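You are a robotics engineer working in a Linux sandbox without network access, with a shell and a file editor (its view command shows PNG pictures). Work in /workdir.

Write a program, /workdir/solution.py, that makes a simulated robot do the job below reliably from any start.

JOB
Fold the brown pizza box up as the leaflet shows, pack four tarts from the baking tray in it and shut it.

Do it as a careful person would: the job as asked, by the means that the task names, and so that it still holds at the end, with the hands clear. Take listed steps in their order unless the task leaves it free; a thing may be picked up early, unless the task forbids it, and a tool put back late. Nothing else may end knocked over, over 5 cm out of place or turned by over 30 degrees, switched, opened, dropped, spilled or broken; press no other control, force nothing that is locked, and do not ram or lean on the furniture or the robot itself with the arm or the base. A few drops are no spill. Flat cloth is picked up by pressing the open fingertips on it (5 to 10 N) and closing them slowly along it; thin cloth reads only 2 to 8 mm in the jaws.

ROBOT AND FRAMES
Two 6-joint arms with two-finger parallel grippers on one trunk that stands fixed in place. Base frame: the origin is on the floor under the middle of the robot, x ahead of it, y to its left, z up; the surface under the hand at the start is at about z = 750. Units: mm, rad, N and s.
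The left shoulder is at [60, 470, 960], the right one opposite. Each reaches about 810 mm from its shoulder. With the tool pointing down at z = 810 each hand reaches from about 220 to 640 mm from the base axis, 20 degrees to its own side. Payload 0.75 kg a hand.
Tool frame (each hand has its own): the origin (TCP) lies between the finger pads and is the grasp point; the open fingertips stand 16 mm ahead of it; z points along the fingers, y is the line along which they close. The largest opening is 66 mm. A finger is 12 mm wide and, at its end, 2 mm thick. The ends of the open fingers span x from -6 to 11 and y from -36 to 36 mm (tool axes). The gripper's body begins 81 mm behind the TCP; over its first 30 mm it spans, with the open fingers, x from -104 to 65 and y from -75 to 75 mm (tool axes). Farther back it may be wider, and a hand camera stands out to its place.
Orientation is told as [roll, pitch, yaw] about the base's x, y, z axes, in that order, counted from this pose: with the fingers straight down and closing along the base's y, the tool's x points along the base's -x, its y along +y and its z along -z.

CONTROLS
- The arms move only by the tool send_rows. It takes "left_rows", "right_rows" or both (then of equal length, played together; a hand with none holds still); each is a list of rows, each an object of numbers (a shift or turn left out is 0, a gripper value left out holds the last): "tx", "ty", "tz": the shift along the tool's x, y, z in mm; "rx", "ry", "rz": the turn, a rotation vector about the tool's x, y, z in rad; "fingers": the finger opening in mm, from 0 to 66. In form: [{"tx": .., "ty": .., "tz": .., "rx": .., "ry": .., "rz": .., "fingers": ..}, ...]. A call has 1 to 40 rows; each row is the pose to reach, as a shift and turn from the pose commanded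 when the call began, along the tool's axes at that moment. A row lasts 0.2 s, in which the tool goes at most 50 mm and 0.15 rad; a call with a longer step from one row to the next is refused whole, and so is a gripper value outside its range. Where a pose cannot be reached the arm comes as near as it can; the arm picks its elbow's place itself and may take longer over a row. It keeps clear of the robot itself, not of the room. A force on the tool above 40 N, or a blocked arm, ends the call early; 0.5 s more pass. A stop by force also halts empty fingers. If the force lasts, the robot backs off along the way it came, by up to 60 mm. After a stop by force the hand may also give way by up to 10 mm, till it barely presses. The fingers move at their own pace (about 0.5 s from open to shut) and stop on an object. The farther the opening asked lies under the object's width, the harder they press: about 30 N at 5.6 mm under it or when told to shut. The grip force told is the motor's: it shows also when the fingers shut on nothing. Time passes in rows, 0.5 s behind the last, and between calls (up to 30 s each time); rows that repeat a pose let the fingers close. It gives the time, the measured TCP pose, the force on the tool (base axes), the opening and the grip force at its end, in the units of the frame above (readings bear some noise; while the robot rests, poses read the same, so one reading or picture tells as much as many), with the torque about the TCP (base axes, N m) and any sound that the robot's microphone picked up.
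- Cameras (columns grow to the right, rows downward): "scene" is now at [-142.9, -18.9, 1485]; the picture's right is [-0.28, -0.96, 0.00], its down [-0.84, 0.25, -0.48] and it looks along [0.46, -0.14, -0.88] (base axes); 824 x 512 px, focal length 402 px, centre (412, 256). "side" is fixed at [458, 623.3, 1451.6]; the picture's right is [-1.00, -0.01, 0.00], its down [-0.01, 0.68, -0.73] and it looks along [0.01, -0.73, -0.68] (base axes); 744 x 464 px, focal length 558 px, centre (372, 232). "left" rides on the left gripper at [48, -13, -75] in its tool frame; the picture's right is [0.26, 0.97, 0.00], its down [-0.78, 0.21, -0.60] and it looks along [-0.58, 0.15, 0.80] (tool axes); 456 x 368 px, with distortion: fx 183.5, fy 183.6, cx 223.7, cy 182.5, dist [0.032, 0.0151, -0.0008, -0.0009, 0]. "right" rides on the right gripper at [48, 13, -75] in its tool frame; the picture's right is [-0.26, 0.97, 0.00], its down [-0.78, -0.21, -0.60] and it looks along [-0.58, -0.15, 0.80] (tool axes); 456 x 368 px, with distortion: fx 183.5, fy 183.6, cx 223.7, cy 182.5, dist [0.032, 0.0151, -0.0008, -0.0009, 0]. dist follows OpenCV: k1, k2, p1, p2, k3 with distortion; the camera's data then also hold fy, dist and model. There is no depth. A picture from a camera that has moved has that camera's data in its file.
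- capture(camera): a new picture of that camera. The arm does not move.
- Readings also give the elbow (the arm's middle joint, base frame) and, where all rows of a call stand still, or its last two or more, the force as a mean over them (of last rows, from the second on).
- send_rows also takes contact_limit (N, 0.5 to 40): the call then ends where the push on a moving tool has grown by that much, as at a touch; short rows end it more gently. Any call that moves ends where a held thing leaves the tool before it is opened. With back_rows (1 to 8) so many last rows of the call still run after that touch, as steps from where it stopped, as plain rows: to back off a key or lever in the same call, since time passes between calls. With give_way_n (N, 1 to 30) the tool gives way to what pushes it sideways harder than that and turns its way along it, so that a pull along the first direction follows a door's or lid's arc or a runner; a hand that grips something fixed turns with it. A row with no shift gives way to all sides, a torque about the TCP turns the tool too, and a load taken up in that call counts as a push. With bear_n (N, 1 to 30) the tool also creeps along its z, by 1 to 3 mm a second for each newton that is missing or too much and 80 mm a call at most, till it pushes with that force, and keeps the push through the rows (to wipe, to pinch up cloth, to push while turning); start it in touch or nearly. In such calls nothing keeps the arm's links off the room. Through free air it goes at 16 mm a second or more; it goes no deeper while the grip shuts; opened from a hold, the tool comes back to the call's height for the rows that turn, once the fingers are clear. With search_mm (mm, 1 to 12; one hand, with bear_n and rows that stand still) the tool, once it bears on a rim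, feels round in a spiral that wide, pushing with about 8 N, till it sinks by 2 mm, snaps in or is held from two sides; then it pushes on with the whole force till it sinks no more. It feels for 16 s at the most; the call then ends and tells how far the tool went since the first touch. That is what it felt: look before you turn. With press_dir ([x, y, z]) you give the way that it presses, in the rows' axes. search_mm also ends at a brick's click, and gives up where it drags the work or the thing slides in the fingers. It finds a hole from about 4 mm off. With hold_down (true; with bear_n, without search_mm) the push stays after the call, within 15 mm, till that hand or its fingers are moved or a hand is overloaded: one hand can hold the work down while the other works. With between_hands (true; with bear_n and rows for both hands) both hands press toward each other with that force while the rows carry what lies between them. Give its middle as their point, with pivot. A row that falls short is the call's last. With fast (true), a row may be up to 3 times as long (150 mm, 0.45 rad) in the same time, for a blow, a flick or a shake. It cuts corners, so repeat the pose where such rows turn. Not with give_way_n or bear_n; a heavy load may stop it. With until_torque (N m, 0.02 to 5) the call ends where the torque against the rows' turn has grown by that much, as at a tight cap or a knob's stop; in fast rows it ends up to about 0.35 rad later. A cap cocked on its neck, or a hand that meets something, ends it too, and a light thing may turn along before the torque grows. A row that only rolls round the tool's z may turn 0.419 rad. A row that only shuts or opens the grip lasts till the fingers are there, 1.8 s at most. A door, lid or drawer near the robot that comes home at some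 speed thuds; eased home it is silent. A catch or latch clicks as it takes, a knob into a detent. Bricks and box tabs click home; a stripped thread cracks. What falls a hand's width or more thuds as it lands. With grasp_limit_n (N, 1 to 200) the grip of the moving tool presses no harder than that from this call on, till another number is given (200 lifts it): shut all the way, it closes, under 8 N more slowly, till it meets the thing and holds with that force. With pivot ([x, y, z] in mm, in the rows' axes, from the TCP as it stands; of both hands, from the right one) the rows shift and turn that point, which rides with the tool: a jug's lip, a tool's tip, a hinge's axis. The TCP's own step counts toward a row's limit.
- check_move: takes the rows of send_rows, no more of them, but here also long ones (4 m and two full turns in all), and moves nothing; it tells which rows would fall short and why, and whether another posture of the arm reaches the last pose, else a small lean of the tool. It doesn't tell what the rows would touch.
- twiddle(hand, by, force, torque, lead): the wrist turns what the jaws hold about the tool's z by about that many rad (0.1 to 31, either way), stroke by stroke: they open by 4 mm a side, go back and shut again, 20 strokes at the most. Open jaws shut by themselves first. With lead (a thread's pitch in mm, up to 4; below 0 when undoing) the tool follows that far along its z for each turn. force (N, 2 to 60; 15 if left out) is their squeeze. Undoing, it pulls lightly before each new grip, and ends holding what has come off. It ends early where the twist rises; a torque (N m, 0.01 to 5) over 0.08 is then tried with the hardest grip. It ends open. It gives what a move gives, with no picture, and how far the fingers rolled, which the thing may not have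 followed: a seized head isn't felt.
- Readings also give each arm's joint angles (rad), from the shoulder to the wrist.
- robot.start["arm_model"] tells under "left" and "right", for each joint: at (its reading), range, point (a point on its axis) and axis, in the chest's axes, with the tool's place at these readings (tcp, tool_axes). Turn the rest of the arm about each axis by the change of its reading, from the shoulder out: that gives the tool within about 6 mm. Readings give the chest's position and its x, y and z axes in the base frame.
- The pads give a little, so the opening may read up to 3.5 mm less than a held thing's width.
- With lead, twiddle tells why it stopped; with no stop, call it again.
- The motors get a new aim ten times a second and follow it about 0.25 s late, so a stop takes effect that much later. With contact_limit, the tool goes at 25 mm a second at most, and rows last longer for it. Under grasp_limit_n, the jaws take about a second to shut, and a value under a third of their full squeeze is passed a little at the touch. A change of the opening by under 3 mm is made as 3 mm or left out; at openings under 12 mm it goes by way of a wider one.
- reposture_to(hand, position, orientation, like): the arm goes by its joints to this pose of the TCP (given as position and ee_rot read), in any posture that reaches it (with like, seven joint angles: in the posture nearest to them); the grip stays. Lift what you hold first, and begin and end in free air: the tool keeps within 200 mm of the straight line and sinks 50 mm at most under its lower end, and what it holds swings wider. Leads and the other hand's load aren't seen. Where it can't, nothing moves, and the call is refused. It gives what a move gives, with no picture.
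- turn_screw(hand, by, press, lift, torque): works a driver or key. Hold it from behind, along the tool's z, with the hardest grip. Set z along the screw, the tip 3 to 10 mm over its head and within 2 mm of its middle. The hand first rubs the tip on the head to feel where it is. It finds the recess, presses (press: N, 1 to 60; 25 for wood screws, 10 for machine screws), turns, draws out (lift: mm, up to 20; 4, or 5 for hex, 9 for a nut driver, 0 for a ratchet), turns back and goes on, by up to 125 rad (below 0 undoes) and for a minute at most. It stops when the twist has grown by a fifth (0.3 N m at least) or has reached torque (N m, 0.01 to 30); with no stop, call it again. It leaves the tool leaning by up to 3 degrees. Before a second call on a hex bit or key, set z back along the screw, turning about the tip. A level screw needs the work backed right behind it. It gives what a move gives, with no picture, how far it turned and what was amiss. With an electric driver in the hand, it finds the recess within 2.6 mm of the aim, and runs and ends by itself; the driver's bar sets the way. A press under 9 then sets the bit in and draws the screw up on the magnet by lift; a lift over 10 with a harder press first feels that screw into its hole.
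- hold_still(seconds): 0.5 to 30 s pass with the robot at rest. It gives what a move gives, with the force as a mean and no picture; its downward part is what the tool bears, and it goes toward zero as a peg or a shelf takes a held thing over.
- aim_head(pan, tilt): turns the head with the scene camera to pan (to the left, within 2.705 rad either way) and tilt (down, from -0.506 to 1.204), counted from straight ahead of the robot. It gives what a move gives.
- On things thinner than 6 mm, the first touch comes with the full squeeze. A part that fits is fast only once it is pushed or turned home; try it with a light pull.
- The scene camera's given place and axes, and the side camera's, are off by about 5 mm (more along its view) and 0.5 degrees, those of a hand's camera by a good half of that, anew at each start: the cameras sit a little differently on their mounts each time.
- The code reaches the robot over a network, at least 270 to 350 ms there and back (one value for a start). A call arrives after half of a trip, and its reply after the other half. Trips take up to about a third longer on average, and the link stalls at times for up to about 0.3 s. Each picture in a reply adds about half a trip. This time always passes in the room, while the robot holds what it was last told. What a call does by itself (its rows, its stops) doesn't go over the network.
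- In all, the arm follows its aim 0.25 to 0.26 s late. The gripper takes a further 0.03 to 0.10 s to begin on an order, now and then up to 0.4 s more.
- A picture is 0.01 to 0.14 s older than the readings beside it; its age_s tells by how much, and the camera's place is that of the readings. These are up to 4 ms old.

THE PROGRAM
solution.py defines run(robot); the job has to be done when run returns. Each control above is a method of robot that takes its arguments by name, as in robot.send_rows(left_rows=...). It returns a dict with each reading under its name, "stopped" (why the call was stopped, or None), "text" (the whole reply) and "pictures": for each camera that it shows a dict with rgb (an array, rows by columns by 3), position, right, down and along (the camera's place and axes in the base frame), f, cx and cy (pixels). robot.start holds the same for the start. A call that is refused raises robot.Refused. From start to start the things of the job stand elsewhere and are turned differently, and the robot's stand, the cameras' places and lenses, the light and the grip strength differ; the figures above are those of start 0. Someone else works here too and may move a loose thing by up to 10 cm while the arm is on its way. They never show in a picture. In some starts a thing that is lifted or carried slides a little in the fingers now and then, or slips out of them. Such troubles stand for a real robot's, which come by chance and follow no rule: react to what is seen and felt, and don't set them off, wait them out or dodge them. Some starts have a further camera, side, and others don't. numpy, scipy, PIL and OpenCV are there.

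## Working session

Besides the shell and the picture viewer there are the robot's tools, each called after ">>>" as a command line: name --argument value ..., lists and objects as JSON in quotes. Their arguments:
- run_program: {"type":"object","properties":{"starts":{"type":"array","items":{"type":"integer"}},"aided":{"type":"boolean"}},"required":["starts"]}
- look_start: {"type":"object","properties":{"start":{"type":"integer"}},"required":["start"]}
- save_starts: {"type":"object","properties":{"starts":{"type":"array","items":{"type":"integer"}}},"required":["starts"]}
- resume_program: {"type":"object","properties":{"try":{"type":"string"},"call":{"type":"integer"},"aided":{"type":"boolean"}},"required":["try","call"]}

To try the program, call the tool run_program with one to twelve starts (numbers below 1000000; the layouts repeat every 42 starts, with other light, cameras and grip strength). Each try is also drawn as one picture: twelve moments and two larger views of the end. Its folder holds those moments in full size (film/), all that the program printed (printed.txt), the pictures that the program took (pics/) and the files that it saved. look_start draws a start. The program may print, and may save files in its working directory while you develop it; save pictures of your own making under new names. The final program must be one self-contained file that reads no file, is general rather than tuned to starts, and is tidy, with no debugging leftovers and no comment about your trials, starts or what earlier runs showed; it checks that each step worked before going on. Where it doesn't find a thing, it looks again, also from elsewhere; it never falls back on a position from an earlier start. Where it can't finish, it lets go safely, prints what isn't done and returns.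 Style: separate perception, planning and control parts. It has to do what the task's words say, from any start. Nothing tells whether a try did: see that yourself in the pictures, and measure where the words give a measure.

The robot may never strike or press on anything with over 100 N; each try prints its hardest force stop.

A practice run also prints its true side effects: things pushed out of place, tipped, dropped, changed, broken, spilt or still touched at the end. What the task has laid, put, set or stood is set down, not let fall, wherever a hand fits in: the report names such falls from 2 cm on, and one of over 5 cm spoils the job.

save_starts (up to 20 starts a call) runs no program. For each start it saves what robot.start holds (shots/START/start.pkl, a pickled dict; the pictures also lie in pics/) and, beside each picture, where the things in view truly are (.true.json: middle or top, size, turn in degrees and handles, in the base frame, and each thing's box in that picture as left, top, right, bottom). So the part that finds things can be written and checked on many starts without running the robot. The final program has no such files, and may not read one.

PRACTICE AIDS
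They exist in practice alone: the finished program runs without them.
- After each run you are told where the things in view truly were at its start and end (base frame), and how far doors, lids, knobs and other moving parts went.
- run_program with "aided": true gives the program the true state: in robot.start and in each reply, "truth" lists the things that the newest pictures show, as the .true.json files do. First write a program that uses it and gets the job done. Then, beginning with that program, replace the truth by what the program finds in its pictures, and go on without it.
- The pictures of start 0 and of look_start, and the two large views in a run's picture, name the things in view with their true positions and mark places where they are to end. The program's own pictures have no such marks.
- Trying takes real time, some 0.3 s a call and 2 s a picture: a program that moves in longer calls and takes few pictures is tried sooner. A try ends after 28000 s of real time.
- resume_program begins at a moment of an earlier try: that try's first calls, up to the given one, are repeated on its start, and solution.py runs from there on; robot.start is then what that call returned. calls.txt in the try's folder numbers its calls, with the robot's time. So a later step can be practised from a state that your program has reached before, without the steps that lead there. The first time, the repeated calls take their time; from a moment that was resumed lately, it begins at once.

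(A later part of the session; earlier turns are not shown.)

```bash
cd /workdir && sed -n 1,470p src/f_job.py
```

```text
# ==========================================================================
# Control: keeping track of the things on the table
# ==========================================================================

class Bench:
    """What is known of the table, the box and the tarts, and the moves and looks that keep it up to date."""
    HEAD_POSES = ((0.0, 0.92), (-0.35, 1.05), (0.35, 1.05))

    def __init__(self, robot):
        self.robot = robot
        self.right, self.left = Arm(robot, 'right'), Arm(robot, 'left')
        self.right.other, self.left.other = self.left, self.right
        self.box, self.shape = SEARCH_MIDDLE, Shape()
        self.guesses, self.guess_doubt = [{}], 0.0
        self.setbacks, self.sweeps = 0, dict.fromkeys(FLAPS, 0)
        self.edge, self.station, self.tarts, self.tray_places, self.packed = None, None, [], [], []

    @property
    def folds(self):
        return self.shape.folds

    def angle(self, *names):
        return sum(self.folds.get(name, 0.0) for name in names)

    def level_box(self):
        return shift(*self.box[:3, 3]) @ turn(z=heading(self.box))

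    def lid_stands(self):
        return any(folds.get('back', 0) > 15 for folds in [self.folds] + self.guesses)

    def expect(self, guesses, doubt=10.0):
        """Notes the folds that the coming action may leave; the next look finds out which it did."""
        self.guesses, self.guess_doubt = list(guesses), doubt

    def doubt_lid(self):
        """Allows for a standing lid that was knocked backward or forward."""
        if self.lid_stands():
            folds = self.folds | self.guesses[-1]
            self.expect([self.guesses[-1] | {'back': folds['back'] + by, 'lid': folds['lid']} for by in (-20, 20, 0)])

    def move(self, arm, tip, fingers=OPEN):
        """Travels to a tip frame of the base frame, over the lid's top where the lid is in the way."""
        ends = [arm.tip(arm.aim), tip]
        if self.lid_stands() and min(apply(inv(self.box), end[:3, 3])[1] for end in ends) < -40:
            for end in ends:
                ways = over_lid(end, arm.bearing(end[:3, 3]))
                frame = next((way for way in ways if arm.room([way]) > 0.1), end)
                if min(np.abs(untwist(inv(each) @ frame)).max() for each in ends) > 3:
                    arm.travel(frame, fingers)
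        arm.travel(tip, fingers)

    def park(self, arm):
        tip = arm.tip(arm.aim)
        lifted = shift(z=TABLE + 130 - tip[2, 3]) @ tip
        if tip[2, 3] < TABLE + 120 and arm.room([lifted]) > 0:
            arm.travel(lifted)
        try:
            if np.abs(untwist(inv(tip) @ PARKS[arm.name])).max() > 10:
                self.move(arm, PARKS[arm.name])
        except Cramped:
            arm.unwind(PARKS[arm.name])

    def let_go(self, arm):
        """Puts back a tart that is still held.  Else it eases off, opens the fingers
        a little unless they are shut on nothing, and backs off along them."""
        place, arm.taken_at = arm.taken_at, None
        if place is not None and arm.reading('width') > 1.4 * TART_RADIUS:
            put(arm, [shift(z=TABLE + TART_OVER_WALL - end[2, 3]) @ end for end in (arm.tip(), place)] + [place])
        tip, width = arm.tip(), min(arm.reading('width') + 22, OPEN) * (arm.reading('width') > 1)
        arm.trim = np.zeros(6)
        if arm.sent is not None and tip[2, 3] < TABLE + OVER_LID - 20:
            away = [step for step in behind(tip, (10, 30, 60)) if arm.solve(step.tip, arm.aim)[1] < 1]
            arm.follow([Step(tip)] * 2 + [Step(tip, width)] * 3 + away)

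    def scene_views(self):
        for pan, tilt in self.HEAD_POSES:
            self.robot.aim_head(pan=pan, tilt=tilt)
            yield View(self.robot.capture(camera='scene')['pictures']['scene'])

    def scan(self, turned=49):
        """Finds the box, which may have turned by so much, the table's edge and the loose tarts from the head."""
        for view in self.scene_views():
            found = [search_box(view, view.frame, self.level_box(), {**self.folds, **guess}, 200, turned)
                     for guess in (self.guesses[0], self.guesses[-1])[:len(self.guesses)]]
            box, score = max(found, key=lambda each: each[1])
            self.tell('scan %.2f' % score, box)  #D
            if score > 0.35:
                self.box, self.edge = box, self.edge or table_edge(view)
                self.note_tarts(view)
                if self.tarts or self.packed:
                    return
        raise Failure('the box or the tarts were not found')

    def note_tarts(self, view):
        loose = [tart for tart in find_tarts(view, view.frame) if beside_box(self.box, tart)]
        self.tarts = loose[:max(TARTS - len(self.packed), 0)]

    def find_loose_tarts(self):
        for view in self.scene_views():
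            self.note_tarts(view)
            if len(self.tarts) + len(self.packed) >= TARTS:
                return
            self.park(self.right)
        if not self.tarts:
            raise Failure('no more tarts were found')

    def match(self, arm, view, box, spread):
        """The best fit of the box to a hand's picture, starting from this frame; None if it is poor."""
        calibration = arm.calibration
        if spread:
            calibration.expect_box(box, spread, spread / 3)
        seen_at, doubt = calibration.predict(arm.joints())
        fit = max((fit_box(view, seen_at, inv(calibration.mount), doubt, self.shape.guessing(guess, self.guess_doubt))
                   for guess in self.guesses), key=clarity)
        return fit if fit and fit.matched >= max(25, 1.3 * fit.missed) and fit.surprise < 60 else None

    def look(self, arm, spread=8.0):
        """Measures the box from where the hand is.  It may have slid by spread since the last look."""
        view = arm.picture()
        fit = self.match(arm, view, self.box, spread)
        if clarity(fit) < -0.25:
            found, _ = search_box(view, arm.camera(), self.level_box(), {**self.folds, **self.guesses[-1]}, 126, 35)
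            self.tell('searched %.2f' % clarity(fit), found)  #D
            other = self.match(arm, view, found, 12)
            fit = other if clarity(other) > clarity(fit) else self.match(arm, view, self.box, max(spread, 3))
        if fit is None:
            raise Failure('the box is not where it was expected')
        arm.calibration.update(arm.joints(), fit)
        self.box = arm.box = arm.camera() @ fit.seen_at
        self.shape, self.guesses = fit.shape, [{}]
        return fit  #D

    def hover(self, arm, place, spread=8.0, fingers=OPEN):
        """Goes to a tip frame of the box frame and looks, again if the box has moved."""
        for _ in range(3):
            self.move(arm, self.box @ place, fingers)
            self.look(arm, spread)
            off = untwist(inv(self.box @ place) @ arm.tip())
            if np.linalg.norm(off[:3]) < 40 and np.linalg.norm(off[3:]) < 12:
                return

    def overview(self, spread=15.0):
        place = HIGH_VIEW if self.lid_stands() else LOW_VIEW
        places = (shift(0, -back) @ place for back in range(0, 200, 40))
        self.hover(self.right, next((p for p in places if self.right.room([self.box @ p]) > 0), place), spread)

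    def survey(self, arm):
        """Views of the box at rest from several sides, which calibrate the arm."""
        spread = 20
        for place in SURVEYS[arm.name]:
            if arm.posture(self.box @ place) is not None:
                self.move(arm, self.box @ place)
                self.look(arm, spread)
                spread = 0

    def clear_hands(self):
        for arm in (self.left, self.right):
            self.let_go(arm)
        for arm in (self.left, self.right):
            self.park(arm)

    def start_afresh(self):
        """Clears the hands and finds the box again, with less trust in what is known after each setback."""
        self.clear_hands()
        if self.setbacks == 3:
            self.doubt_lid()
        self.scan(49 if self.setbacks < 4 else 175)
        self.overview(20)

    def flip_for(self, tips):
        """Which way round the right hand has more room along the tip frames that tips(flipped) gives."""
        return max((False, True), key=lambda flip: min(self.right.room([self.box @ tip for tip in tips(flip)]), 0.5))


# ==========================================================================
# Control: moving the box
# ==========================================================================

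def drag(bench, goal):
    """Slides the flat blank with both fingertips pressed on its floor."""
    arm = bench.right
    bench.hover(arm, shift(z=HOVER) @ DRAG_GRIP)
    start = bench.level_box()
    way = (goal - start)[:2, 3] * 1.1
    shares = [0, *np.linspace(0, 1, int(np.linalg.norm(way) / 12) + 2), 1, 1]
    arm.follow(above(start @ DRAG_GRIP, (40, 15, 5))
               + [Step(shift(*way * share) @ start @ DRAG_GRIP, OPEN, downward(9)) for share in shares]
               + above(shift(*way) @ start @ DRAG_GRIP, (5, 30, 70, 110, 110)))
    bench.box = shift(*way * 0.85) @ start
    bench.overview()


def carry(bench, goal):
    """Slides and turns the box by its raised near side."""
    arm = bench.right
    bench.hover(arm, shift(z=HOVER) @ CARRY_GRIP)
    start = bench.level_box()
    arm.follow(above(start @ CARRY_GRIP, (40, 15, 0, 0), 50.0) + [Step(start @ CARRY_GRIP, 0.0)], grasp_limit_n=200)
    way, angle = (goal - start)[:2, 3], heading(inv(start) @ goal)
    shares = np.linspace(0, 1, int(max(np.linalg.norm(way) / 15, abs(angle) / 4)) + 2)
    bench.box = shift(*way) @ start @ turn(z=angle)
    bench.expect([{'near side': bench.angle('near side')}])
    end = bench.box @ CARRY_GRIP
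    arm.follow([Step(shift(*way * share) @ start @ turn(z=angle * share) @ CARRY_GRIP) for share in shares]
               + [Step(end), Step(end, 30.0), Step(end, 30.0)] + above(end, (5, 30)) + above(end, (70, 70), OPEN))
    bench.overview()


def bring(bench, goal, slack):
    """Brings the box to within slack of a frame on the table, or nearer once a stage has failed twice."""
    slack = slack if bench.setbacks < 2 else 12
    for _ in range(4):
        walled = bench.angle('near side') > 65
        if np.linalg.norm((goal - bench.box)[:2, 3]) < slack and (
                not walled or abs(heading(inv(bench.box) @ goal)) < slack / 3):
            return
        (carry if walled else drag)(bench, goal)
    raise Failure('the box does not slide to its place')


# ==========================================================================
# Control: folding the walls
# ==========================================================================

def settle_press(arm, step):
    """Repeats a pressing step till the push is straight down and as strong as it should be."""
    for _ in range(4):
        if not arm.correct_push(downward(PRESS + 2), 3.5):
            return
        arm.work([step])


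def level_tips(arm, plan, roll):
    """Rolls the pressing hand up till its inner fingertip just takes the load off the outer one; returns that roll."""
    rising = False
    for _ in range(16):
        settle_press(arm, plan.step(roll, OPEN))
        inner_bears = -plan.sign * arm.load()[1] > 0.3 * OPEN
        if inner_bears and rising:
            break
        rising = not inner_bears
        roll = max(roll + (0.3 if rising else -1.2), -6)
        arm.work([plan.step(roll, OPEN)])
    return roll


def prise(bench, plan):
    """The first stroke on a flat flap, which gives the outer fingertip only its thickness to hold on to.
    Returns whether the edge was held to the end."""
    arm = bench.right
    arm.work(plan.near(plan.LEVEL))
    arm.true_up()
    arm.work(plan.land(plan.LEVEL), grasp_limit_n=10)
    roll = level_tips(arm, plan, plan.LEVEL)
    arm.work([plan.step(roll, OPEN, press) for press in (19, plan.FIRM, plan.FIRM)])
    arm.grip([OPEN - 4, plan.nip()])
    bench.tips(plan, 'nip %.1f d%d' % (roll, plan.drag))  #D
    plan.anchor(inv(arm.box) @ arm.tip(), arm.reading('width'))
    arm.work(plan.lift(roll, 4))
    arm.grip([plan.nip() - 8] * 2, grasp_limit_n=15)
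    bench.tips(plan, 'regrip'); bench.peek('ns fs top inner front')  #D
    arm.work(plan.lift(4, 27))
    bench.tips(plan, 'lifted'); bench.peek('ns fs top inner front')  #D
    held = arm.reading('grasp_force') > 3
    arm.work(plan.release(arm.reading('width')))
    return held


def pinch(bench, plan):
    """One stroke that folds a raised flap farther."""
    arm, roll = bench.right, -0.5
    arm.work(plan.near(roll))
    arm.true_up()
    arm.work(plan.land(roll), grasp_limit_n=12 if plan.angle < 40 else 16)
    settle_press(arm, plan.step(roll, OPEN))
    if plan.angle < 40:
        arm.grip([OPEN - 4, plan.nip()])
        bench.tips(plan, 'nip d%d' % plan.drag)  #D
        plan.anchor(inv(arm.box) @ arm.tip(), arm.reading('width'))
    arm.work(plan.fold(roll), bear_n=PRESS - 3 * (bench.setbacks % 2))
    bench.tips(plan, 'swept %.0f' % plan.reached); bench.peek()  #D
    if plan.reached >= plan.goal:
        arm.wait(6)
    arm.work(plan.release(arm.reading('width')))


def crease(bench, name, station):
    """Folds a flap that lies on the table till it rests at its angle, or nearly so after several full sweeps.
    After a stroke that gained nothing, the next one drags with another force."""
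    flap, corner = FLAPS[name], 6.0 * (name == 'front wall')
    misses, lifted = 0, False

    def angle():
        return max(bench.angle(*flap.hinges), 0)

    def plan():
        flipped = bench.flip_for(lambda flip: Pinch(flap, flip, angle() + corner).rolls())
        return Pinch(flap, flipped, angle() + corner, DRAGS[misses % len(DRAGS)])

    for _ in range(20):
        if angle() >= flap.rest * np.interp(bench.sweeps[name], (1, 2, 4, 8), (1, 0.975, 0.95, 0.85)):
            return
        bring(bench, station(), 25 if name == 'near side' else 50)
        bench.hover(bench.right, plan().above(HOVER + 3 * corner))
        stroke, before = plan(), angle()
        bench.expect([folded(flap, before)])
        if before < 7 and not lifted:
            lifted = prise(bench, stroke)
        else:
            lifted = False
            pinch(bench, stroke)
        bench.sweeps[name] += stroke.reached >= flap.goal
        bench.expect(folded(flap, rest) for rest in np.linspace(before, rest_after(stroke.reached), 4))
        bench.overview()
        misses += not lifted and angle() < before + 4
    raise Failure(f'the {name} does not stay up')


def twist_ear(bench, name, push, goal=150.0):
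    """Takes an ear by its faces, twists it past its place, and lets go where it comes to rest.
    A light push keeps the box from turning along; what it does turn, the ear lacks."""
    def grip(angle):
        return ear_grip(name, {**bench.folds, name: angle})

    arm, start, rest = bench.right, bench.angle(name), rest_after(goal)
    bench.move(arm, arm.box @ shift(z=45) @ grip(start), 44.0)
    bench.expect({name: angle} for angle in (start, 45, rest))
    arm.work(above(grip(start), (20, 5, 0, 0)) + [Step(grip(start), 0.0)], grasp_limit_n=20)
    arm.work([Step(grip(angle), None, downward(push)) for angle in np.linspace(start, goal, 20)[1:]])
    bench.tell('twisted'); bench.peek()  #D
    arm.wait(4)
    held, before = arm.reading('width') > 1, bench.box
    arm.work([Step(grip(angle)) for angle in np.linspace(goal, rest, 8)[1:]] + [Step(grip(rest), 24.0)] * 2
             + above(grip(rest), (10,)) + above(grip(rest), (30, 55), OPEN))
    if held:
        bench.expect([{name: angle} for angle in ((start, rest - 3) if start < 40 else (rest - 3,))], 2)
    bench.overview()
    slip = abs(heading(inv(before) @ bench.box))
    if slip > 8 and bench.angle(name) > start + 10:
        bench.expect([{name: max(rest_after(goal - slip) - 3, start)}], 2)
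        bench.overview(2)


def pin_down(arm):
    """Pins the box's floor to the table with shut fingertips."""
    arm.travel(arm.box @ shift(z=80) @ PIN, 0.0)
    arm.work(above(PIN, (40, 18, 9, 7)))
    arm.true_up()
    arm.work(above(PIN, (4, 1)) + pressing(PIN, (5, 10, PRESS)))
    settle_press(arm, *pressing(PIN, [PRESS]))


def turn_over(bench):
    """While the right hand pins the box, the left raises the front wall and hooks the inner wall down."""
    left, right = bench.left, bench.right
    bench.hover(left, RollOver(bench.folds).approach()[0].tip, 0)
    bench.hover(right, shift(0, -45, 100) @ turn(z=90) @ DOWN)
    pin_down(right)
    bench.look(left)
    plan = RollOver(bench.folds)
    bench.expect([{}, WALL_SPRUNG], 6)
    left.work(plan.approach())
    left.true_up()
    left.work(plan.raise_wall())
    left.hold_to(plan.raise_wall()[-1])
    bench.tell('raised', arm=left); bench.peek('front top inner ffe nfe')  #D
    left.work(plan.reach_over())
    for shares in ((0, 0.5), (0.5, 1)):
        left.work(plan.turn_over(*shares))
        bench.tell('turning', arm=left)  #D
        left.hold_to(plan.wall_turn(shares[1]), 3)
        bench.tell('turned', arm=left); bench.peek('front top inner ffe nfe', 'left')  #D
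    left.grip([plan.wall_turn(1).fingers - 7] * 2)
    bench.tell('hooked', arm=left); bench.peek('front top inner ffe nfe', 'left')  #D
    right.work(pressing(PIN, (9, 4)) + above(PIN, (2, 10, 40, 80)))


def squeeze_wall(bench):
    """The right hand takes over from the left and holds the inner wall lightly against the front wall."""
    left, right = bench.left, bench.right
    right.travel(right.box @ WALL_VIEW, OPEN)
    bench.expect([WALL_HOOKED], 3)
    bench.look(right)
    bench.expect([WALL_SPRUNG], 6)
    right.travel(right.box @ astride(56, 95, 23).tip, 56.0)
    right.work([astride(56, height, 23) for height in (80, 68, 68)])
    right.true_up()
    right.work([astride(56, height, 23) for height in (55, 45, 36, 29, 25, 25)]
               + [astride(33 + gap, 25, gap) for gap in (16, 9, 3)], grasp_limit_n=18)
    bench.tell('astride'); bench.peek('front top inner ffe nfe')  #D
    right.work([astride(width, 25, gap) for width, gap in ((30, 1), (25, 0), (20, 0), (15, 0), (11, 0))]
               + [astride(10, 25)._replace(fingers=0.0)] * 2)
    bench.tell('squeezed'); bench.peek('front top inner ffe nfe')  #D
    left.follow(RollOver.release(left.tip(left.aim)))
    right.grip([14.0] * 2)
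    right.grip([0.0] * 3, grasp_limit_n=8)
    bench.tell('pinched'); bench.peek('front top inner ffe nfe')  #D
    if right.reading('width') > 17:
        raise Failure('the inner wall does not lie against the front wall')


def press_ridge(arm, force, rounds, done):
    """Presses ever harder, up to what the arm allows, and afresh after a stop.  Returns the push last asked for."""
    for _ in range(rounds):
        try:
            arm.work(pressing(RIDGE, [force] * 4))
        except Failure:
            arm.settle()
            force /= 2
            continue
        print(arm.robot.n, 'ridge %d' % force, f0(arm.reading('force')))  #D
        if done():
            break
        force += np.clip(0.5 * (HARDEST_PRESS - arm.load()[0]), -4, 5)
    return force


def over_ridge(arm):
    arm.travel(arm.box @ shift(z=35) @ RIDGE, 0.0)
    arm.work(above(RIDGE, (20, 12, 10, 10)))
    arm.true_up()
    arm.work(above(RIDGE, (5, 2)))


def press_home(arm, force):
    """Raises the push on the ridge from this force to the hardest, keeps it up a while and leaves."""
    press_ridge(arm, force, 10, lambda: -6 < arm.load()[0] - HARDEST_PRESS < 2)
    arm.wait(12)
    arm.work(pressing(RIDGE, (10, 0)) + above(RIDGE, (10, 30, 60, 90)))


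def lock_wall(bench):
    """The left hand presses on the wall's ridge till the tabs click into their slots, and then till they are home."""
    left, right = bench.left, bench.right
    bench.expect([WALL_LOCKED | {'top': 58, 'inner': 122}], 2)
    bench.look(left)
    bench.expect([WALL_SPRUNG, WALL_LOCKED], 3)
    over_ridge(left)
    right.work(pressing(astride(10, 25).tip, (4, 8, 11, 11)))
    left.clicked = False
    force = press_ridge(left, 6.0, 16, lambda: left.clicked)
    bench.tell('right'); bench.peek('front top inner')  #D
    right.work([astride(24, 25)] * 3)
    press_home(left, force)
    bench.peek('front top inner')  #D
    right.work([astride(40, height, 15) for height in (35, 55, 80, 105)])


# ==========================================================================
# Control: folding the lid
# ==========================================================================

def tip_back(bench, force):
    """Creases the back wall by tipping the box onto it.  A firm grip would work the front wall's tabs loose."""
    arm = bench.right
    bench.hover(arm, shift(z=70) @ FRONT_GRIP)
    arm.work(above(FRONT_GRIP, (48, 25, 8, 0, 0), 40.0) + [Step(FRONT_GRIP, 0.0)] * 2, grasp_limit_n=force)
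    bench.expect({'back': angle, 'lid': -4} for angle in (0, 25, 35, 45))
    arm.work(tipping(np.linspace(0, 96, 19)))
    bench.tell('tipped'); bench.peek('back lid front top inner')  #D
    arm.wait(4)
    arm.work(tipping(np.linspace(96, 0, 19)) + tipping([0]) + [Step(FRONT_GRIP, 40.0)] * 2
             + above(FRONT_GRIP, (30, 70), OPEN))
    bench.overview()


def reseat_wall(bench):
    """Presses the front wall's tabs home again, as tipping the box draws them up a little."""
```

```bash
cd /workdir && sed -n 470,825p src/f_job.py
```

```text
    """Presses the front wall's tabs home again, as tipping the box draws them up a little."""
    bench.overview(6)
    bench.hover(bench.left, RIDGE_VIEW, 10)
    over_ridge(bench.left)
    press_home(bench.left, 6.0)
    bench.peek('front top inner')  #D
    bench.park(bench.left)


def hold_box(bench):
    """The left hand takes the box by its near side."""
    arm, shape = bench.left, bench.shape
    bench.hover(arm, shift(0, 40, 70) @ SIDE_GRIP @ shift(z=-40), 12)
    bench.hover(arm, SIDE_GRIP @ shift(z=-60), 0)
    arm.work(behind(SIDE_GRIP, (45, 30, 30), 36.0))
    arm.true_up()
    arm.work(behind(SIDE_GRIP, (15, 5, 0, 0)) + [Step(SIDE_GRIP, 0.0)] * 2, grasp_limit_n=200)
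    bench.tell('held', arm=arm)  #D
    bench.shape = shape
    bench.overview(6)


def stand_lid(bench):
    """Takes the lid by its end and bends it up till it stands."""
    def grips(flip, way, radius=-18):
        return [tab_grip(TWISTS['flap'][0], flip, folds, radius) for folds in way]

    arm = bench.right
    flipped = bench.flip_for(lambda flip: grips(flip, between(bench.folds, LID_BENT, 12)))
    bench.hover(arm, grips(flipped, [bench.folds], 85)[0], 3)
    up = grips(flipped, between(bench.folds, LID_BENT, 16))
    down = grips(flipped, between(bench.folds | LID_BENT, LID_STANDING, 8))
    bench.expect([{}, {'back': 40, 'lid': 20}, LID_STANDING])
    arm.work(behind(up[0], (78, 48, 18, 0, 0), OPEN) + [Step(up[0], 0.0)] * 2, grasp_limit_n=15)
    arm.work([Step(tip) for tip in up])
    bench.tell('bent'); bench.peek('back lid')  #D
    arm.wait(4)
    arm.work([Step(tip) for tip in down]
             + [Step(down[-1], OPEN)] * 2 + behind(down[-1], (28, 58, 88)))
    bench.overview(6)


def twist_tab(bench, name):
    """Takes a wing or the flap by its faces, twists it past its place, and lets go where it comes to rest."""
    def room(choice):
        out, _ = twisting(*choice, bench.folds)
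        return min(arm.room([bench.box @ tip for tip in [out[0] @ shift(z=-45)] + out[::3] + out[-1:]]), 0.1)

    arm = bench.right
    how, flipped = max(((how, flip) for how in TWISTS[name] for flip in (False, True)), key=room)
    bench.hover(arm, tab_grip(how, flipped, bench.folds) @ shift(z=-45), 3)
    out, back = twisting(how, flipped, bench.folds)
    bench.expect({name: angle} for angle in (bench.angle(name), 50, rest_after(how.goal)))
    arm.work(behind(out[0], (38, 30, 30), OPEN))
    arm.true_up()
    arm.work(behind(out[0], (15, 0, 0)) + [Step(out[0], 0.0)] * 2, grasp_limit_n=22)
    arm.work([Step(tip) for tip in out + out[-1:]])
    bench.tell('twisted'); bench.peek('back lid flap fw nw top')  #D
    arm.wait(4)
    arm.work([Step(tip) for tip in back] + behind(back[-1], (0, 0), 30.0) + behind(back[-1], (12, 25))
             + behind(back[-1], (45,), OPEN))
    bench.overview(6)


# ==========================================================================
# Control: the tarts
# ==========================================================================

TART_GRIP_FORCE, UPRIGHT_REACH, RIGHT_REACH = 4.0, 565.0, 612.0


def pick(bench, arm, tart, lean):
    """Finds a tart near where it was seen and takes it up."""
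    def grip():
        return tart_grip(tart, clear_yaw(bench.box, tart, arm.bearing(tart)), lean)

    for height in (85, 50, 50):
        bench.move(arm, grip() @ shift(z=-height))
        view = arm.picture()
        seen = [each for each in find_tarts(view, arm.camera()) if beside_box(bench.box, each)]
        near = min(seen, key=lambda each: np.linalg.norm(each - tart), default=None)
        if near is None or np.linalg.norm(near - tart) > 45:
            raise Failure('a tart is not where it was seen')
        last, tart = tart, fit_tart(view, arm.camera(), near)
        bench.tell_tart(arm, near, tart)  #D
        if tart is None:
            raise Failure('a tart\'s rim is unclear')
        if height < 85 and np.linalg.norm(tart - last) < 12:
            break
    arm.follow(behind(grip(), (35, 24, 24)))
    arm.true_up()
    arm.follow(behind(grip(), (12, 3, 0, 0)))
    arm.grip([0.0] * 3, grasp_limit_n=TART_GRIP_FORCE)
    bench.tell('gripped', arm=arm)  #D
    if not 1.4 * TART_RADIUS < arm.reading('width') < 2.3 * TART_RADIUS:
        raise Failure('the fingers missed a tart')
    arm.taken_at = grip()
    arm.follow(above(grip(), (5, 15, TABLE + TART_CARRIED - tart[2])))


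def put(arm, way):
    """Carries the tart through these tip frames, sets it down at the last and leaves it."""
    steps = [step for a, b in zip([arm.tip(arm.aim)] + way, way[:-1]) for step in straight(a, b)]
    arm.follow(steps + straight(way[-2], shift(z=8) @ way[-1], pace=10) + above(way[-1], (8, 8)))
    if arm.reading('width') < 1.4 * TART_RADIUS:
        raise Failure('a tart slipped from the fingers')
    arm.true_up()
    arm.follow(above(way[-1], (4, 1, 0, 0)))
    arm.taken_at, width = None, min(arm.reading('width') + 12, OPEN)
    arm.follow(behind(way[-1], (0, 0, 0), width) + behind(way[-1], (8, 20, 45, 80)))


def hand_over(bench, tart):
    """The left hand brings a tart to where the right one reaches it."""
    left, right = bench.left, bench.right

    def reaches(arm, middle, lean):
        grip = tart_grip(middle, arm.bearing(middle), lean)
        return arm.room([grip, grip @ shift(z=-85), shift(z=35) @ grip]) > 0.1

    places = [place for place in handover_places(bench.box, bench.edge, bench.tray_places, bench.tarts)
              if right.distance(place) < RIGHT_REACH - 15]
    choices = ((lean, place) for lean in (25, 35, 12) if reaches(left, tart, lean)
               for place in places[:12] if reaches(left, place, lean))
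    lean, place = next(choices, (None, None))
    if place is None:
        raise Failure('a tart is out of reach')
    pick(bench, left, tart, lean)
    end = tart_grip(place, left.bearing(place), lean)
    put(left, [shift(z=TABLE + TART_CARRIED - place[2]) @ end, end])
    bench.park(left)
    return place


def pack(bench, tart):
    """The right hand sets a tart in the box and checks that it is there."""
    arm = bench.right
    x, y = free_place(bench.packed)
    yaw = 45 if x < 0 or y > 0 else 135
    pick(bench, arm, tart, max(arm.distance(tart) - UPRIGHT_REACH, 0) / 3.5)
    way = [tart_grip(middle, yaw) for middle in ((x, 150, TART_CARRIED), (x, 135, TART_OVER_WALL),
                                                 (x, min(y, 45), TART_OVER_WALL), (x, y, TART_IN_BOX))]
    put(arm, [arm.box @ tip for tip in way])
    count_packed(bench)


def count_packed(bench):
    """Looks into the box, which also refreshes its place."""
    arm = bench.right
    bench.hover(arm, PACKING_VIEW)
    view = arm.picture()
    tarts = [tart for tart in find_tarts(view, arm.camera()) if in_box(arm.box, tart)]
    bench.packed = [apply(inv(arm.box), tart) for tart in tarts]
    bench.tell_packed()  #D


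# ==========================================================================
# Control: shutting
# ==========================================================================

def stop_box(bench):
    """The left hand sets its fingertips before the front wall, so that the box cannot slide forward."""
    arm, shape = bench.left, bench.shape
    bench.hover(arm, box_stop(150, 90).tip, 10, 0.0)
    arm.work([box_stop(125, 60), box_stop(110, 38), box_stop(104, 32), box_stop(104, 32)])
    arm.true_up()
    arm.work([box_stop(y, 32) for y in (99, 95, 93, 93)])
    bench.shape = shape
    bench.overview(6)


def lower_lid(bench, flipped):
    """The right hand levers the lid down till its flap hangs before the front wall, and keeps it there."""
    arm, steps = bench.right, lowering(flipped, bench.folds)
    bench.move(arm, arm.box @ shift(0, -55, 60) @ steps[0].tip)
    arm.work([Step(shift(0, -5 - 0.8 * rise, rise) @ steps[0].tip, steps[0].fingers) for rise in (40, 20, 0, 0)])
    arm.true_up()
    bench.expect(LID_SPRUNG)
    arm.work(steps, contact_limit=22)
    arm.work(lid_press(flipped, 68, 3))
    bench.tell('lowered'); bench.peek('back lid flap fw nw top', 'left')  #D


def tuck_flap(bench, flipped):
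    """The left hand bends the flap in over the front wall, and the right one presses it down behind that wall."""
    left, right = bench.left, bench.right
    left.work([box_stop(102, 32), box_stop(120, 38), box_stop(145, 60), box_stop(160, 100)])
    left.travel(left.box @ FRONT_VIEW, OPEN)
    bench.expect([HALF_SHUT])
    bench.look(left, 5)
    bench.expect(LID_SPRUNG + [SHUT])
    near, push = guiding(bench.folds)
    left.work(near)
    left.true_up()
    left.work(push)
    bench.tell('guided', arm=left); bench.peek('back lid flap fw nw top', 'left')  #D
    right.work(lid_press(flipped, 76, 4) + lid_press(flipped, 80, 6) + lid_press(flipped, 82, 9) * 2)
    right.work(lid_press(flipped, 82, 13) * 2)
    bench.tell('harder'); bench.peek('back lid flap fw nw top', 'left')  #D
    left.work([fence(*place) for place in ((76, 63, 3), (76, 70, 2), (80, 74, 0), (95, 78), (120, 90))]
              + [Step(FRONT_VIEW, OPEN)] * 3)
    bench.tell('left'); bench.peek('back lid flap fw nw top', 'left')  #D


def press_lid(bench, flipped):
    """The right hand presses the lid home and leaves it; the left one sees whether it stays."""
    arm = bench.right
    arm.work(lid_press(flipped, 86, 5) + lid_press(flipped, 90, 6) + lid_press(flipped, 90, 9) * 2)
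    bench.tell('home')  #D
    end = on_lid(flipped, 90, 90, 18, 0).tip
    arm.work([Step(shift(0, y, z) @ end) for y, z in ((0, 3), (-3, 10), (-12, 30), (-30, 70), (-40, 120))])
    arm.wait(5)
    bench.look(bench.left, 5)


# ==========================================================================
# The job
# ==========================================================================

def repeat(action, measure, marks, trouble):
    """Repeats an action till the measure passes its mark; there is one mark for each time that it is taken."""
    for mark in marks[:-1]:
        if measure() > mark:
            return
        action()
    if measure() <= marks[-1]:
        raise Failure(trouble)


def find_things(bench):
    for arm in (bench.left, bench.right):
        bench.park(arm)
    bench.scan()
    bench.survey(bench.right)


def fold_sides(bench):
    crease(bench, 'near side', lambda: first_station(bench.box, bench.edge))
    bring(bench, folding_station(bench.edge, bench.tarts), 25)
    crease(bench, 'far side', lambda: folding_station(bench.edge, bench.tarts))


def fold_ears(bench):
    def twist(name):
        bring(bench, folding_station(bench.edge, bench.tarts), 50)
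        twist_ear(bench, name, next(pushes))

    for ear in EARS:
        pushes = iter(EAR_PUSHES)
        repeat(lambda: twist(ear), lambda: bench.angle(ear), (78, 78, 75, 68), f'the {ear} does not stay in')


def crease_front(bench):
    for name in ('inner wall', 'front wall'):
        crease(bench, name, lambda: folding_station(bench.edge, bench.tarts))


def roll_front(bench):
    def roll():
        bring(bench, bench.station, 15)
        bench.survey(bench.left)
        turn_over(bench)
        squeeze_wall(bench)
        lock_wall(bench)
        bench.park(bench.left)
        bench.overview()

    if bench.station is None:
        bench.find_loose_tarts()
        bench.station = shared_station(bench.edge, bench.tarts)
    repeat(roll, lambda: bench.angle('front'), [80] * 4, 'the front wall does not stay locked')


def raise_back(bench):
    def tip():
        bring(bench, bench.station, 25)
        tip_back(bench, next(forces))

    forces = iter((8, 12, 16))
    repeat(tip, lambda: bench.angle('back'), (35, 35, 30, 22), 'the back wall does not stay up')
    bench.expect([WALL_SPRUNG, WALL_LOCKED], 3)
    bench.hover(bench.right, PACKING_VIEW)
    roll_front(bench)
    reseat_wall(bench)


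def fold_lid(bench):
    bring(bench, bench.station, 25)
    hold_box(bench)
    repeat(lambda: stand_lid(bench), lambda: bench.angle('back', 'lid'), [68] * 4, 'the lid does not stand')
    for name, least in LEAST_REST.items():
        repeat(lambda: twist_tab(bench, name), lambda: bench.angle(name), [least] * 5, f'the {name} does not stay in')
    bench.let_go(bench.left)
    bench.park(bench.left)


def pack_tarts(bench):
    right = bench.right
    count_packed(bench)
    for _ in range(8):
        if len(bench.packed) >= TARTS:
            return
        bench.find_loose_tarts()
        bench.tray_places = bench.tray_places or bench.tarts
        tart = min(bench.tarts, key=right.distance)
        if right.distance(tart) > RIGHT_REACH:
            tart = hand_over(bench, tart)
        pack(bench, tart)
    raise Failure('the tarts do not stay in the box')


def shut_box(bench):
    def shut():
        bring(bench, bench.station, 25)
        stop_box(bench)
        flipped = bench.flip_for(lambda flip: [step.tip for step in lowering(flip, bench.folds)])
        lower_lid(bench, flipped)
        tuck_flap(bench, flipped)
        press_lid(bench, flipped)

    repeat(shut, lambda: bench.angle('back', 'lid'), [170] * 4, 'the lid does not stay shut')
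    for arm in (bench.left, bench.right):
        bench.park(arm)


STAGES = [('finding the box', find_things), ('folding the sides', fold_sides), ('folding the ears', fold_ears),
          ('creasing the front wall', crease_front), ('rolling the front wall over', roll_front),
          ('raising the back wall', raise_back), ('folding the lid', fold_lid),
          ('packing the tarts', pack_tarts), ('shutting the box', shut_box)]
TRIES = 8


def carry_out(bench, stage):
    """Does one stage; after a trouble it lets go, looks afresh and goes on.  Returns the last trouble, if any."""
    trouble = None
    for bench.setbacks in range(TRIES):
        try:
            if trouble:
                bench.start_afresh()
            return stage(bench)
        except (Failure, bench.robot.Refused, ValueError) as error:
            trouble = error
            print(f'Setback: {trouble}.')
            bench.tell_trouble(error)  #D
    return trouble


def run(robot):
    bench = Bench(robot)
    for number, (_, stage) in enumerate(STAGES):
        trouble = carry_out(bench, stage)
        if trouble:
            carry_out(bench, Bench.clear_hands)
            print(f'Stopped because {trouble}. Not done: ' + ', '.join(name for name, _ in STAGES[number:]) + '.')
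            return
    print('The box is folded, packed with four tarts and shut.')
```

```bash
cd /workdir && cat src/a_geom.py | sed -n 1,138p; ls runs/079_start22 runs/079_start22/pics | head -30; cat runs/079_start22/printed.txt | cut -c1-400 | head -40; head -30 runs/079_start22/calls.txt | cut -c1-250
```

```text
"""Folds a pizza box from its blank, packs four tarts in it and shuts it.

Lengths are in mm and angles in degrees, except joint angles, which are in rad.
The box frame lies on the table under the middle of the box's floor, with y
toward the roll-over front wall and x toward the side far from the robot.
The tip frame has the tool's axes and lies midway between the fingertips.
"""
import math
from collections import namedtuple

import cv2
import numpy as np
from scipy.linalg import block_diag
from scipy.spatial.transform import Rotation


# ==========================================================================
# Geometry
# ==========================================================================

def sin(degrees):
    return math.sin(math.radians(degrees))


def cos(degrees):
    return math.cos(math.radians(degrees))


def pose(rotation, position):
    frame = np.eye(4)
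    frame[:3, :3] = rotation
    frame[:3, 3] = position
    return frame


def shift(x=0.0, y=0.0, z=0.0):
    return pose(np.eye(3), (x, y, z))


def twist(six):
    """The frame with this shift and rotation vector."""
    return pose(Rotation.from_rotvec(np.radians(six[3:6])).as_matrix(), six[:3])


def untwist(frame):
    return np.r_[frame[:3, 3], np.degrees(Rotation.from_matrix(frame[:3, :3]).as_rotvec())]


def turn(x=0.0, y=0.0, z=0.0):
    return twist([0, 0, 0, x, y, z])


def inv(frame):
    return pose(frame[:3, :3].T, -frame[:3, :3].T @ frame[:3, 3])


def apply(frame, points):
    return np.asarray(points, float) @ frame[:3, :3].T + frame[:3, 3]


def blend(a, b, share):
    return a @ twist(untwist(inv(a) @ b) * share)


def heading(frame):
    return math.degrees(math.atan2(frame[1, 0], frame[0, 0]))


def square_up(columns):
    """The rotation nearest to three measured axes."""
    u, _, v = np.linalg.svd(np.array(columns, float).T)
    return u @ v


def unit(vectors):
    return vectors / (np.linalg.norm(vectors, axis=-1, keepdims=True) + 1e-9)


def slopes(function, at, step=0.02):
    """The Jacobian of a function, by differences."""
    middle = function(at)
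    return np.array([(function(at + step * e) - middle) / step for e in np.eye(len(at))]).T


def inside(polygon, points):
    a = np.asarray(polygon, float)
    b = np.roll(a, -1, 0)
    x, y = points[:, :1], points[:, 1:2]
    with np.errstate(all='ignore'):
        crossing = a[:, 0] + (y - a[:, 1]) * (b[:, 0] - a[:, 0]) / (b[:, 1] - a[:, 1])
        return (((a[:, 1] > y) != (b[:, 1] > y)) & (x < crossing)).sum(1) % 2 == 1


DOWN = turn(y=180)
TIP = shift(3.7, 0, 16)
OPEN = 66.0
TABLE = 750.0


class Chain:
    """One arm's six joints, from the robot's own arm model."""
    USED = [0, 1, 3, 4, 5, 6]

    def __init__(self, model, chest):
        self.zero = np.array(model['at'])[self.USED]
        self.limits = np.array(model['range'])[self.USED]
        self.points = np.array(model['point'])[self.USED] + chest
        self.axes = unit(np.array(model['axis'])[self.USED])
        self.tool = pose(square_up(model['tool_axes']), np.array(model['tcp']) + chest)
        self.shoulder = self.points[1]

    def forward(self, joints):
        """The tool's frame and its Jacobian."""
        frame, axes, points = np.eye(4), [], []
        turns = Rotation.from_rotvec(self.axes * (joints - self.zero)[:, None]).as_matrix()
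        for axis, point, rotation in zip(self.axes, self.points, turns):
            axes.append(frame[:3, :3] @ axis)
            points.append(frame[:3, :3] @ point + frame[:3, 3])
            frame = frame @ pose(rotation, point - rotation @ point)
        frame = frame @ self.tool
        return frame, np.vstack([np.cross(axes, frame[:3, 3] - points).T, np.transpose(axes)])

    def frame(self, joints):
        return self.forward(joints)[0]

    def solve(self, target, joints):
        """The joints nearest to the given ones that reach the target, and what they miss it by."""
        weights = np.array([1, 1, 1, 200, 200, 200.0])
        for _ in range(60):
            frame, jacobian = self.forward(joints)
            rotation = Rotation.from_matrix(target[:3, :3] @ frame[:3, :3].T).as_rotvec()
            error = np.r_[target[:3, 3] - frame[:3, 3], rotation] * weights
            if np.abs(error).max() < 0.02:
                break
            jacobian = jacobian * weights[:, None]
            step = np.linalg.solve(jacobian.T @ jacobian + 9 * np.eye(6), jacobian.T @ error)
            joints = joints + step / max(1, np.abs(step).max() / 0.3)
        return joints, np.abs(error).max()
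runs/079_start22:
calls.txt
film
film.png
pics
printed.txt
solution.py

runs/079_start22/pics:
000_left.json
000_left.png
000_right.json
000_right.png
000_scene.json
000_scene.png
000_side.json
000_side.png
007_scene.json
007_scene.png
009_right.json
009_right.png
021_scene.json
021_scene.png
023_right.json
023_right.png
027_scene.json
027_scene.png
029_right.json
029_right.png
041_scene.json
Setback: the right arm was short of its goal.
Setback: the right arm was short of its goal.
Setback: the right arm was short of its goal.
Setback: the right arm was short of its goal.
Setback: the right arm was short of its goal.
Setback: the right arm was short of its goal.
Setback: the right arm was short of its goal.
Setback: the right arm was short of its goal.
Stopped because the right arm was short of its goal. Not done: finding the box, folding the sides, folding the ears, creasing the front wall, rolling the front wall over, raising the back wall, folding the lid, packing the tarts, shutting the box.
1 0.9 s reposture_to
2 3.6 s send_rows
3 4.6 s reposture_to
4 7.8 s send_rows
5 9.4 s aim_head
6 9.7 s capture
7 14.2 s send_rows
8 14.5 s capture
9 18.1 s send_rows
10 19.1 s reposture_to
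11 21.6 s send_rows
12 24.0 s send_rows
13 25.4 s send_rows
14 26.5 s reposture_to
15 28.8 s send_rows
16 30.1 s aim_head
17 30.4 s capture
18 35.0 s send_rows
19 35.3 s capture
20 39.0 s send_rows
21 40.4 s aim_head
22 40.7 s capture
23 45.2 s send_rows
24 45.6 s capture
25 48.9 s send_rows
26 49.9 s reposture_to
27 52.3 s send_rows
28 54.8 s send_rows
29 56.2 s send_rows
30 57.2 s reposture_to
```

```bash
cd /workdir && cat dev/build.py; cat dev/dry.py; ls dev
```

```text
"""build.py: the final program.  build.py dev [extra.py] [RUN_startN:stage ...] [NAME=VALUE ...]: with the harness."""
import sys, glob, base64, pickle, py_compile, time, re
text = ''.join(open(p).read() for p in sorted(glob.glob('/workdir/src/*.py')))
if len(sys.argv) > 1:
    states, extra = [], ''
    for a in sys.argv[2:]:
        if a.endswith('.py'): extra += open(a).read()
        elif '=' in a: extra += a + '\n'
        else:
            run, name = a.split(':'); d = glob.glob(f'/workdir/runs/{run}')[0]; blob = open(f'{d}/state_{name}.pkl', 'rb').read()
            states.append(base64.b64encode(blob)); print('resume', d.split('/')[-1], 'call', pickle.loads(blob)['n'])
    text += f'\nSTATES = {states!r}\n' + open('/workdir/dev/harness.py').read() + extra
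else:
    text = ''.join(l for l in text.splitlines(True) if not l.rstrip().endswith('#D'))
open('/workdir/solution.py', 'w').write(text)
py_compile.compile('/workdir/solution.py', doraise=True); print(time.strftime('%H:%M'))
"""Dry run of solution.py (dev build) against a kinematic stand-in to catch slips of the pen and poses out of reach."""
import pickle, sys, numpy as np, json, glob, os
g = {'DRY': 1}; exec(open('/workdir/solution.py').read(), g); shift, turn, apply, inv = (g[k] for k in ('shift', 'turn', 'apply', 'inv'))
S = sys.argv[1]; st = pickle.load(open('/workdir/shots/%s/start.pkl' % S, 'rb'))
truth = [t for f in glob.glob('/workdir/shots/%s/pics/*.true.json' % S) for t in json.load(open(f))['things']]
loose = [np.array([*p, 774.0]) for p in np.unique([t['centre'][:2] for t in truth if t['name'] == 'tart'], axis=0)]
rng = np.random.default_rng(int(S)); least = {}
class Fake:
    class Refused(Exception): pass
    def __init__(s):
        s.start = dict(st, truth=truth); s.t = 0; s.r = dict(s.start)
        s.K = {h: g['Chain'](st['arm_model'][h], np.array(st['chest position'])) for h in ('left', 'right')}
        s.q = {h: s.K[h].zero.copy() for h in s.K}; s.cmd = {h: s.K[h].tool for h in s.K}; s.w = {h: 66. for h in s.K}; s.tart = False
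        if g.get('STATES'):
            for h, d in pickle.loads(g['base64'].b64decode(g['STATES'][0]))['arms'].items():
                s.K[h].__dict__.update(d['chain']); s.q[h] = d['aim']; s.cmd[h] = d['sent'] if d['sent'] is not None else s.K[h].tool
    def reply(s):
        r = dict(s.r, stopped=None, text='click', time=s.t)
        for h in s.K:
            T = s.cmd[h]; r[h + '_position'] = T[:3, 3]; r[h + '_ee_rot'] = g['Rotation'].from_matrix((T @ g['DOWN'])[:3, :3]).as_euler('xyz')
            r[h + '_joint angles'] = np.insert(s.q[h], 2, 0); r[h + '_width'] = max(s.w[h], 50 * s.tart)
        return r
    def go(s, h, T):
        s.cmd[h] = T; s.q[h], miss = s.K[h].solve(T, s.q[h]); lo, hi = s.K[h].limits.T
        if miss > 1 or (s.q[h] < lo).any() or (s.q[h] > hi).any() or s.q[h][2] < 0.35 or abs(s.q[h][4]) < 0.1:
            where = ' '.join(f.name for f in g['traceback'].extract_stack() if f.filename == '<string>' and f.name not in ('run', 'exp', 'carry_out', 'call', 'send', 'follow', 'work', 'repeat', '<lambda>'))
            if where not in least: print(S, '!! edge', h, np.round(s.q[h], 2), '%.0f' % miss, where)
            least[where] = 1
    def reposture_to(s, hand, position, orientation, like=None):
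        s.go(hand, g['pose'](g['Rotation'].from_euler('xyz', orientation).as_matrix() @ g['DOWN'][:3, :3], position)); s.t += 1.5; return s.reply()
    def send_rows(s, **k):
        if 'grasp_limit_n' in k: s.tart = k['grasp_limit_n'] < 6
        for h in s.K:
            rows = k.get(h + '_rows'); A = s.cmd[h]; L = A
            for row in rows or []:
                T = A @ g['twist']([row['tx'], row['ty'], row['tz'], *np.degrees([row['rx'], row['ry'], row['rz']])])
                d = g['untwist'](g['inv'](L) @ T); assert np.linalg.norm(d[:3]) <= 50 and np.linalg.norm(d[3:]) <= 8.59, d
                assert 0 <= row.get('fingers', 0) <= 66, row
                s.go(h, T); L = T; s.w[h] = row.get('fingers', s.w[h]); s.t += .2
        s.t += .9; return s.reply()
    def capture(s, camera): s.t += .4; return {'pictures': {camera: s.start['pictures'][camera]}, 'text': ''}
    def hold_still(s, seconds): s.t += seconds; return s.reply()
    def aim_head(s, **k): return s.reply()
def look(s, arm, spread=8):
    s.robot.capture(camera='right'); s.shape = s.shape.guessing(s.guesses[-1], 5); s.guesses = [{}]; arm.box = s.box; return g['Fit'](0, 0, 0, 99, 0, 0)
B = g['Bench']; B.look = look
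B.note_tarts = lambda s, view: setattr(s, 'tarts', list(loose))
g['find_tarts'] = lambda v, c: loose + inside
g['fit_tart'] = lambda v, c, m: m
inside = []
_put, _pick = g['put'], g['pick']
def pick(bench, arm, tart, lean):
    _pick(bench, arm, tart, lean); loose[:] = [t for t in loose if np.linalg.norm(t - tart) > 9]; arm.bench = bench
def put(arm, way):
    _put(arm, way); t = (way[-1] @ shift(z=-14))[:3, 3]; (inside if arm.name == 'right' else loose).append(t); del arm.bench
    if len(sys.argv) > 2: print('put', arm.name, t.round())
g['put'], g['pick'] = put, pick
_p = g['print']
g['print'] = lambda *a: _p(S, *a) if len(sys.argv) > 2 or any(k in str(x) for x in a for k in ('Traceback', 'FAIL', 'TROUBLE')) else None
g['Arm'].correct_push = lambda *a: False
g['Arm'].load = lambda s: (15.0, 0.0)

_init = g['Calibration'].__init__
def init(s, *a):
    _init(s, *a); s.state[:6] = rng.normal(size=6) * [0.3, .5, 1, 2, 2, 2]
g['Calibration'].__init__ = init
os.chdir('/tmp'); f = Fake(); g['run'](f); print(S, 'sim time %.0f' % f.t)
armmodel.py
build.py
dry.py
dry_old.py
e1.py
e2.py
e3.py
e4.py
e5.py
e6.py
e7.py
e8.py
e9.py
ed.py
harness.py
harness_old.py
kin.py
lib.py
log.sh
mk.sh
model0.py
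mont.py
mv.py
o.sh
off.py
pk.py
st.py
strokes.py
summ.py
sweeps.py
t.py
t1.py
t10.py
t11.py
t12.py
t13.py
t14.py
t15.py
t16.py
t17.py
t2.py
t20.py
t21.py
t22.py
t3.py
t4.py
t5.py
t6.py
t7.py
t8.py
t9.py
tr.sh
util.py
vis.py
x1.py
x2.py
x2_lid_ok.py
x3.py
x4.py
x5.py
x6.py
```

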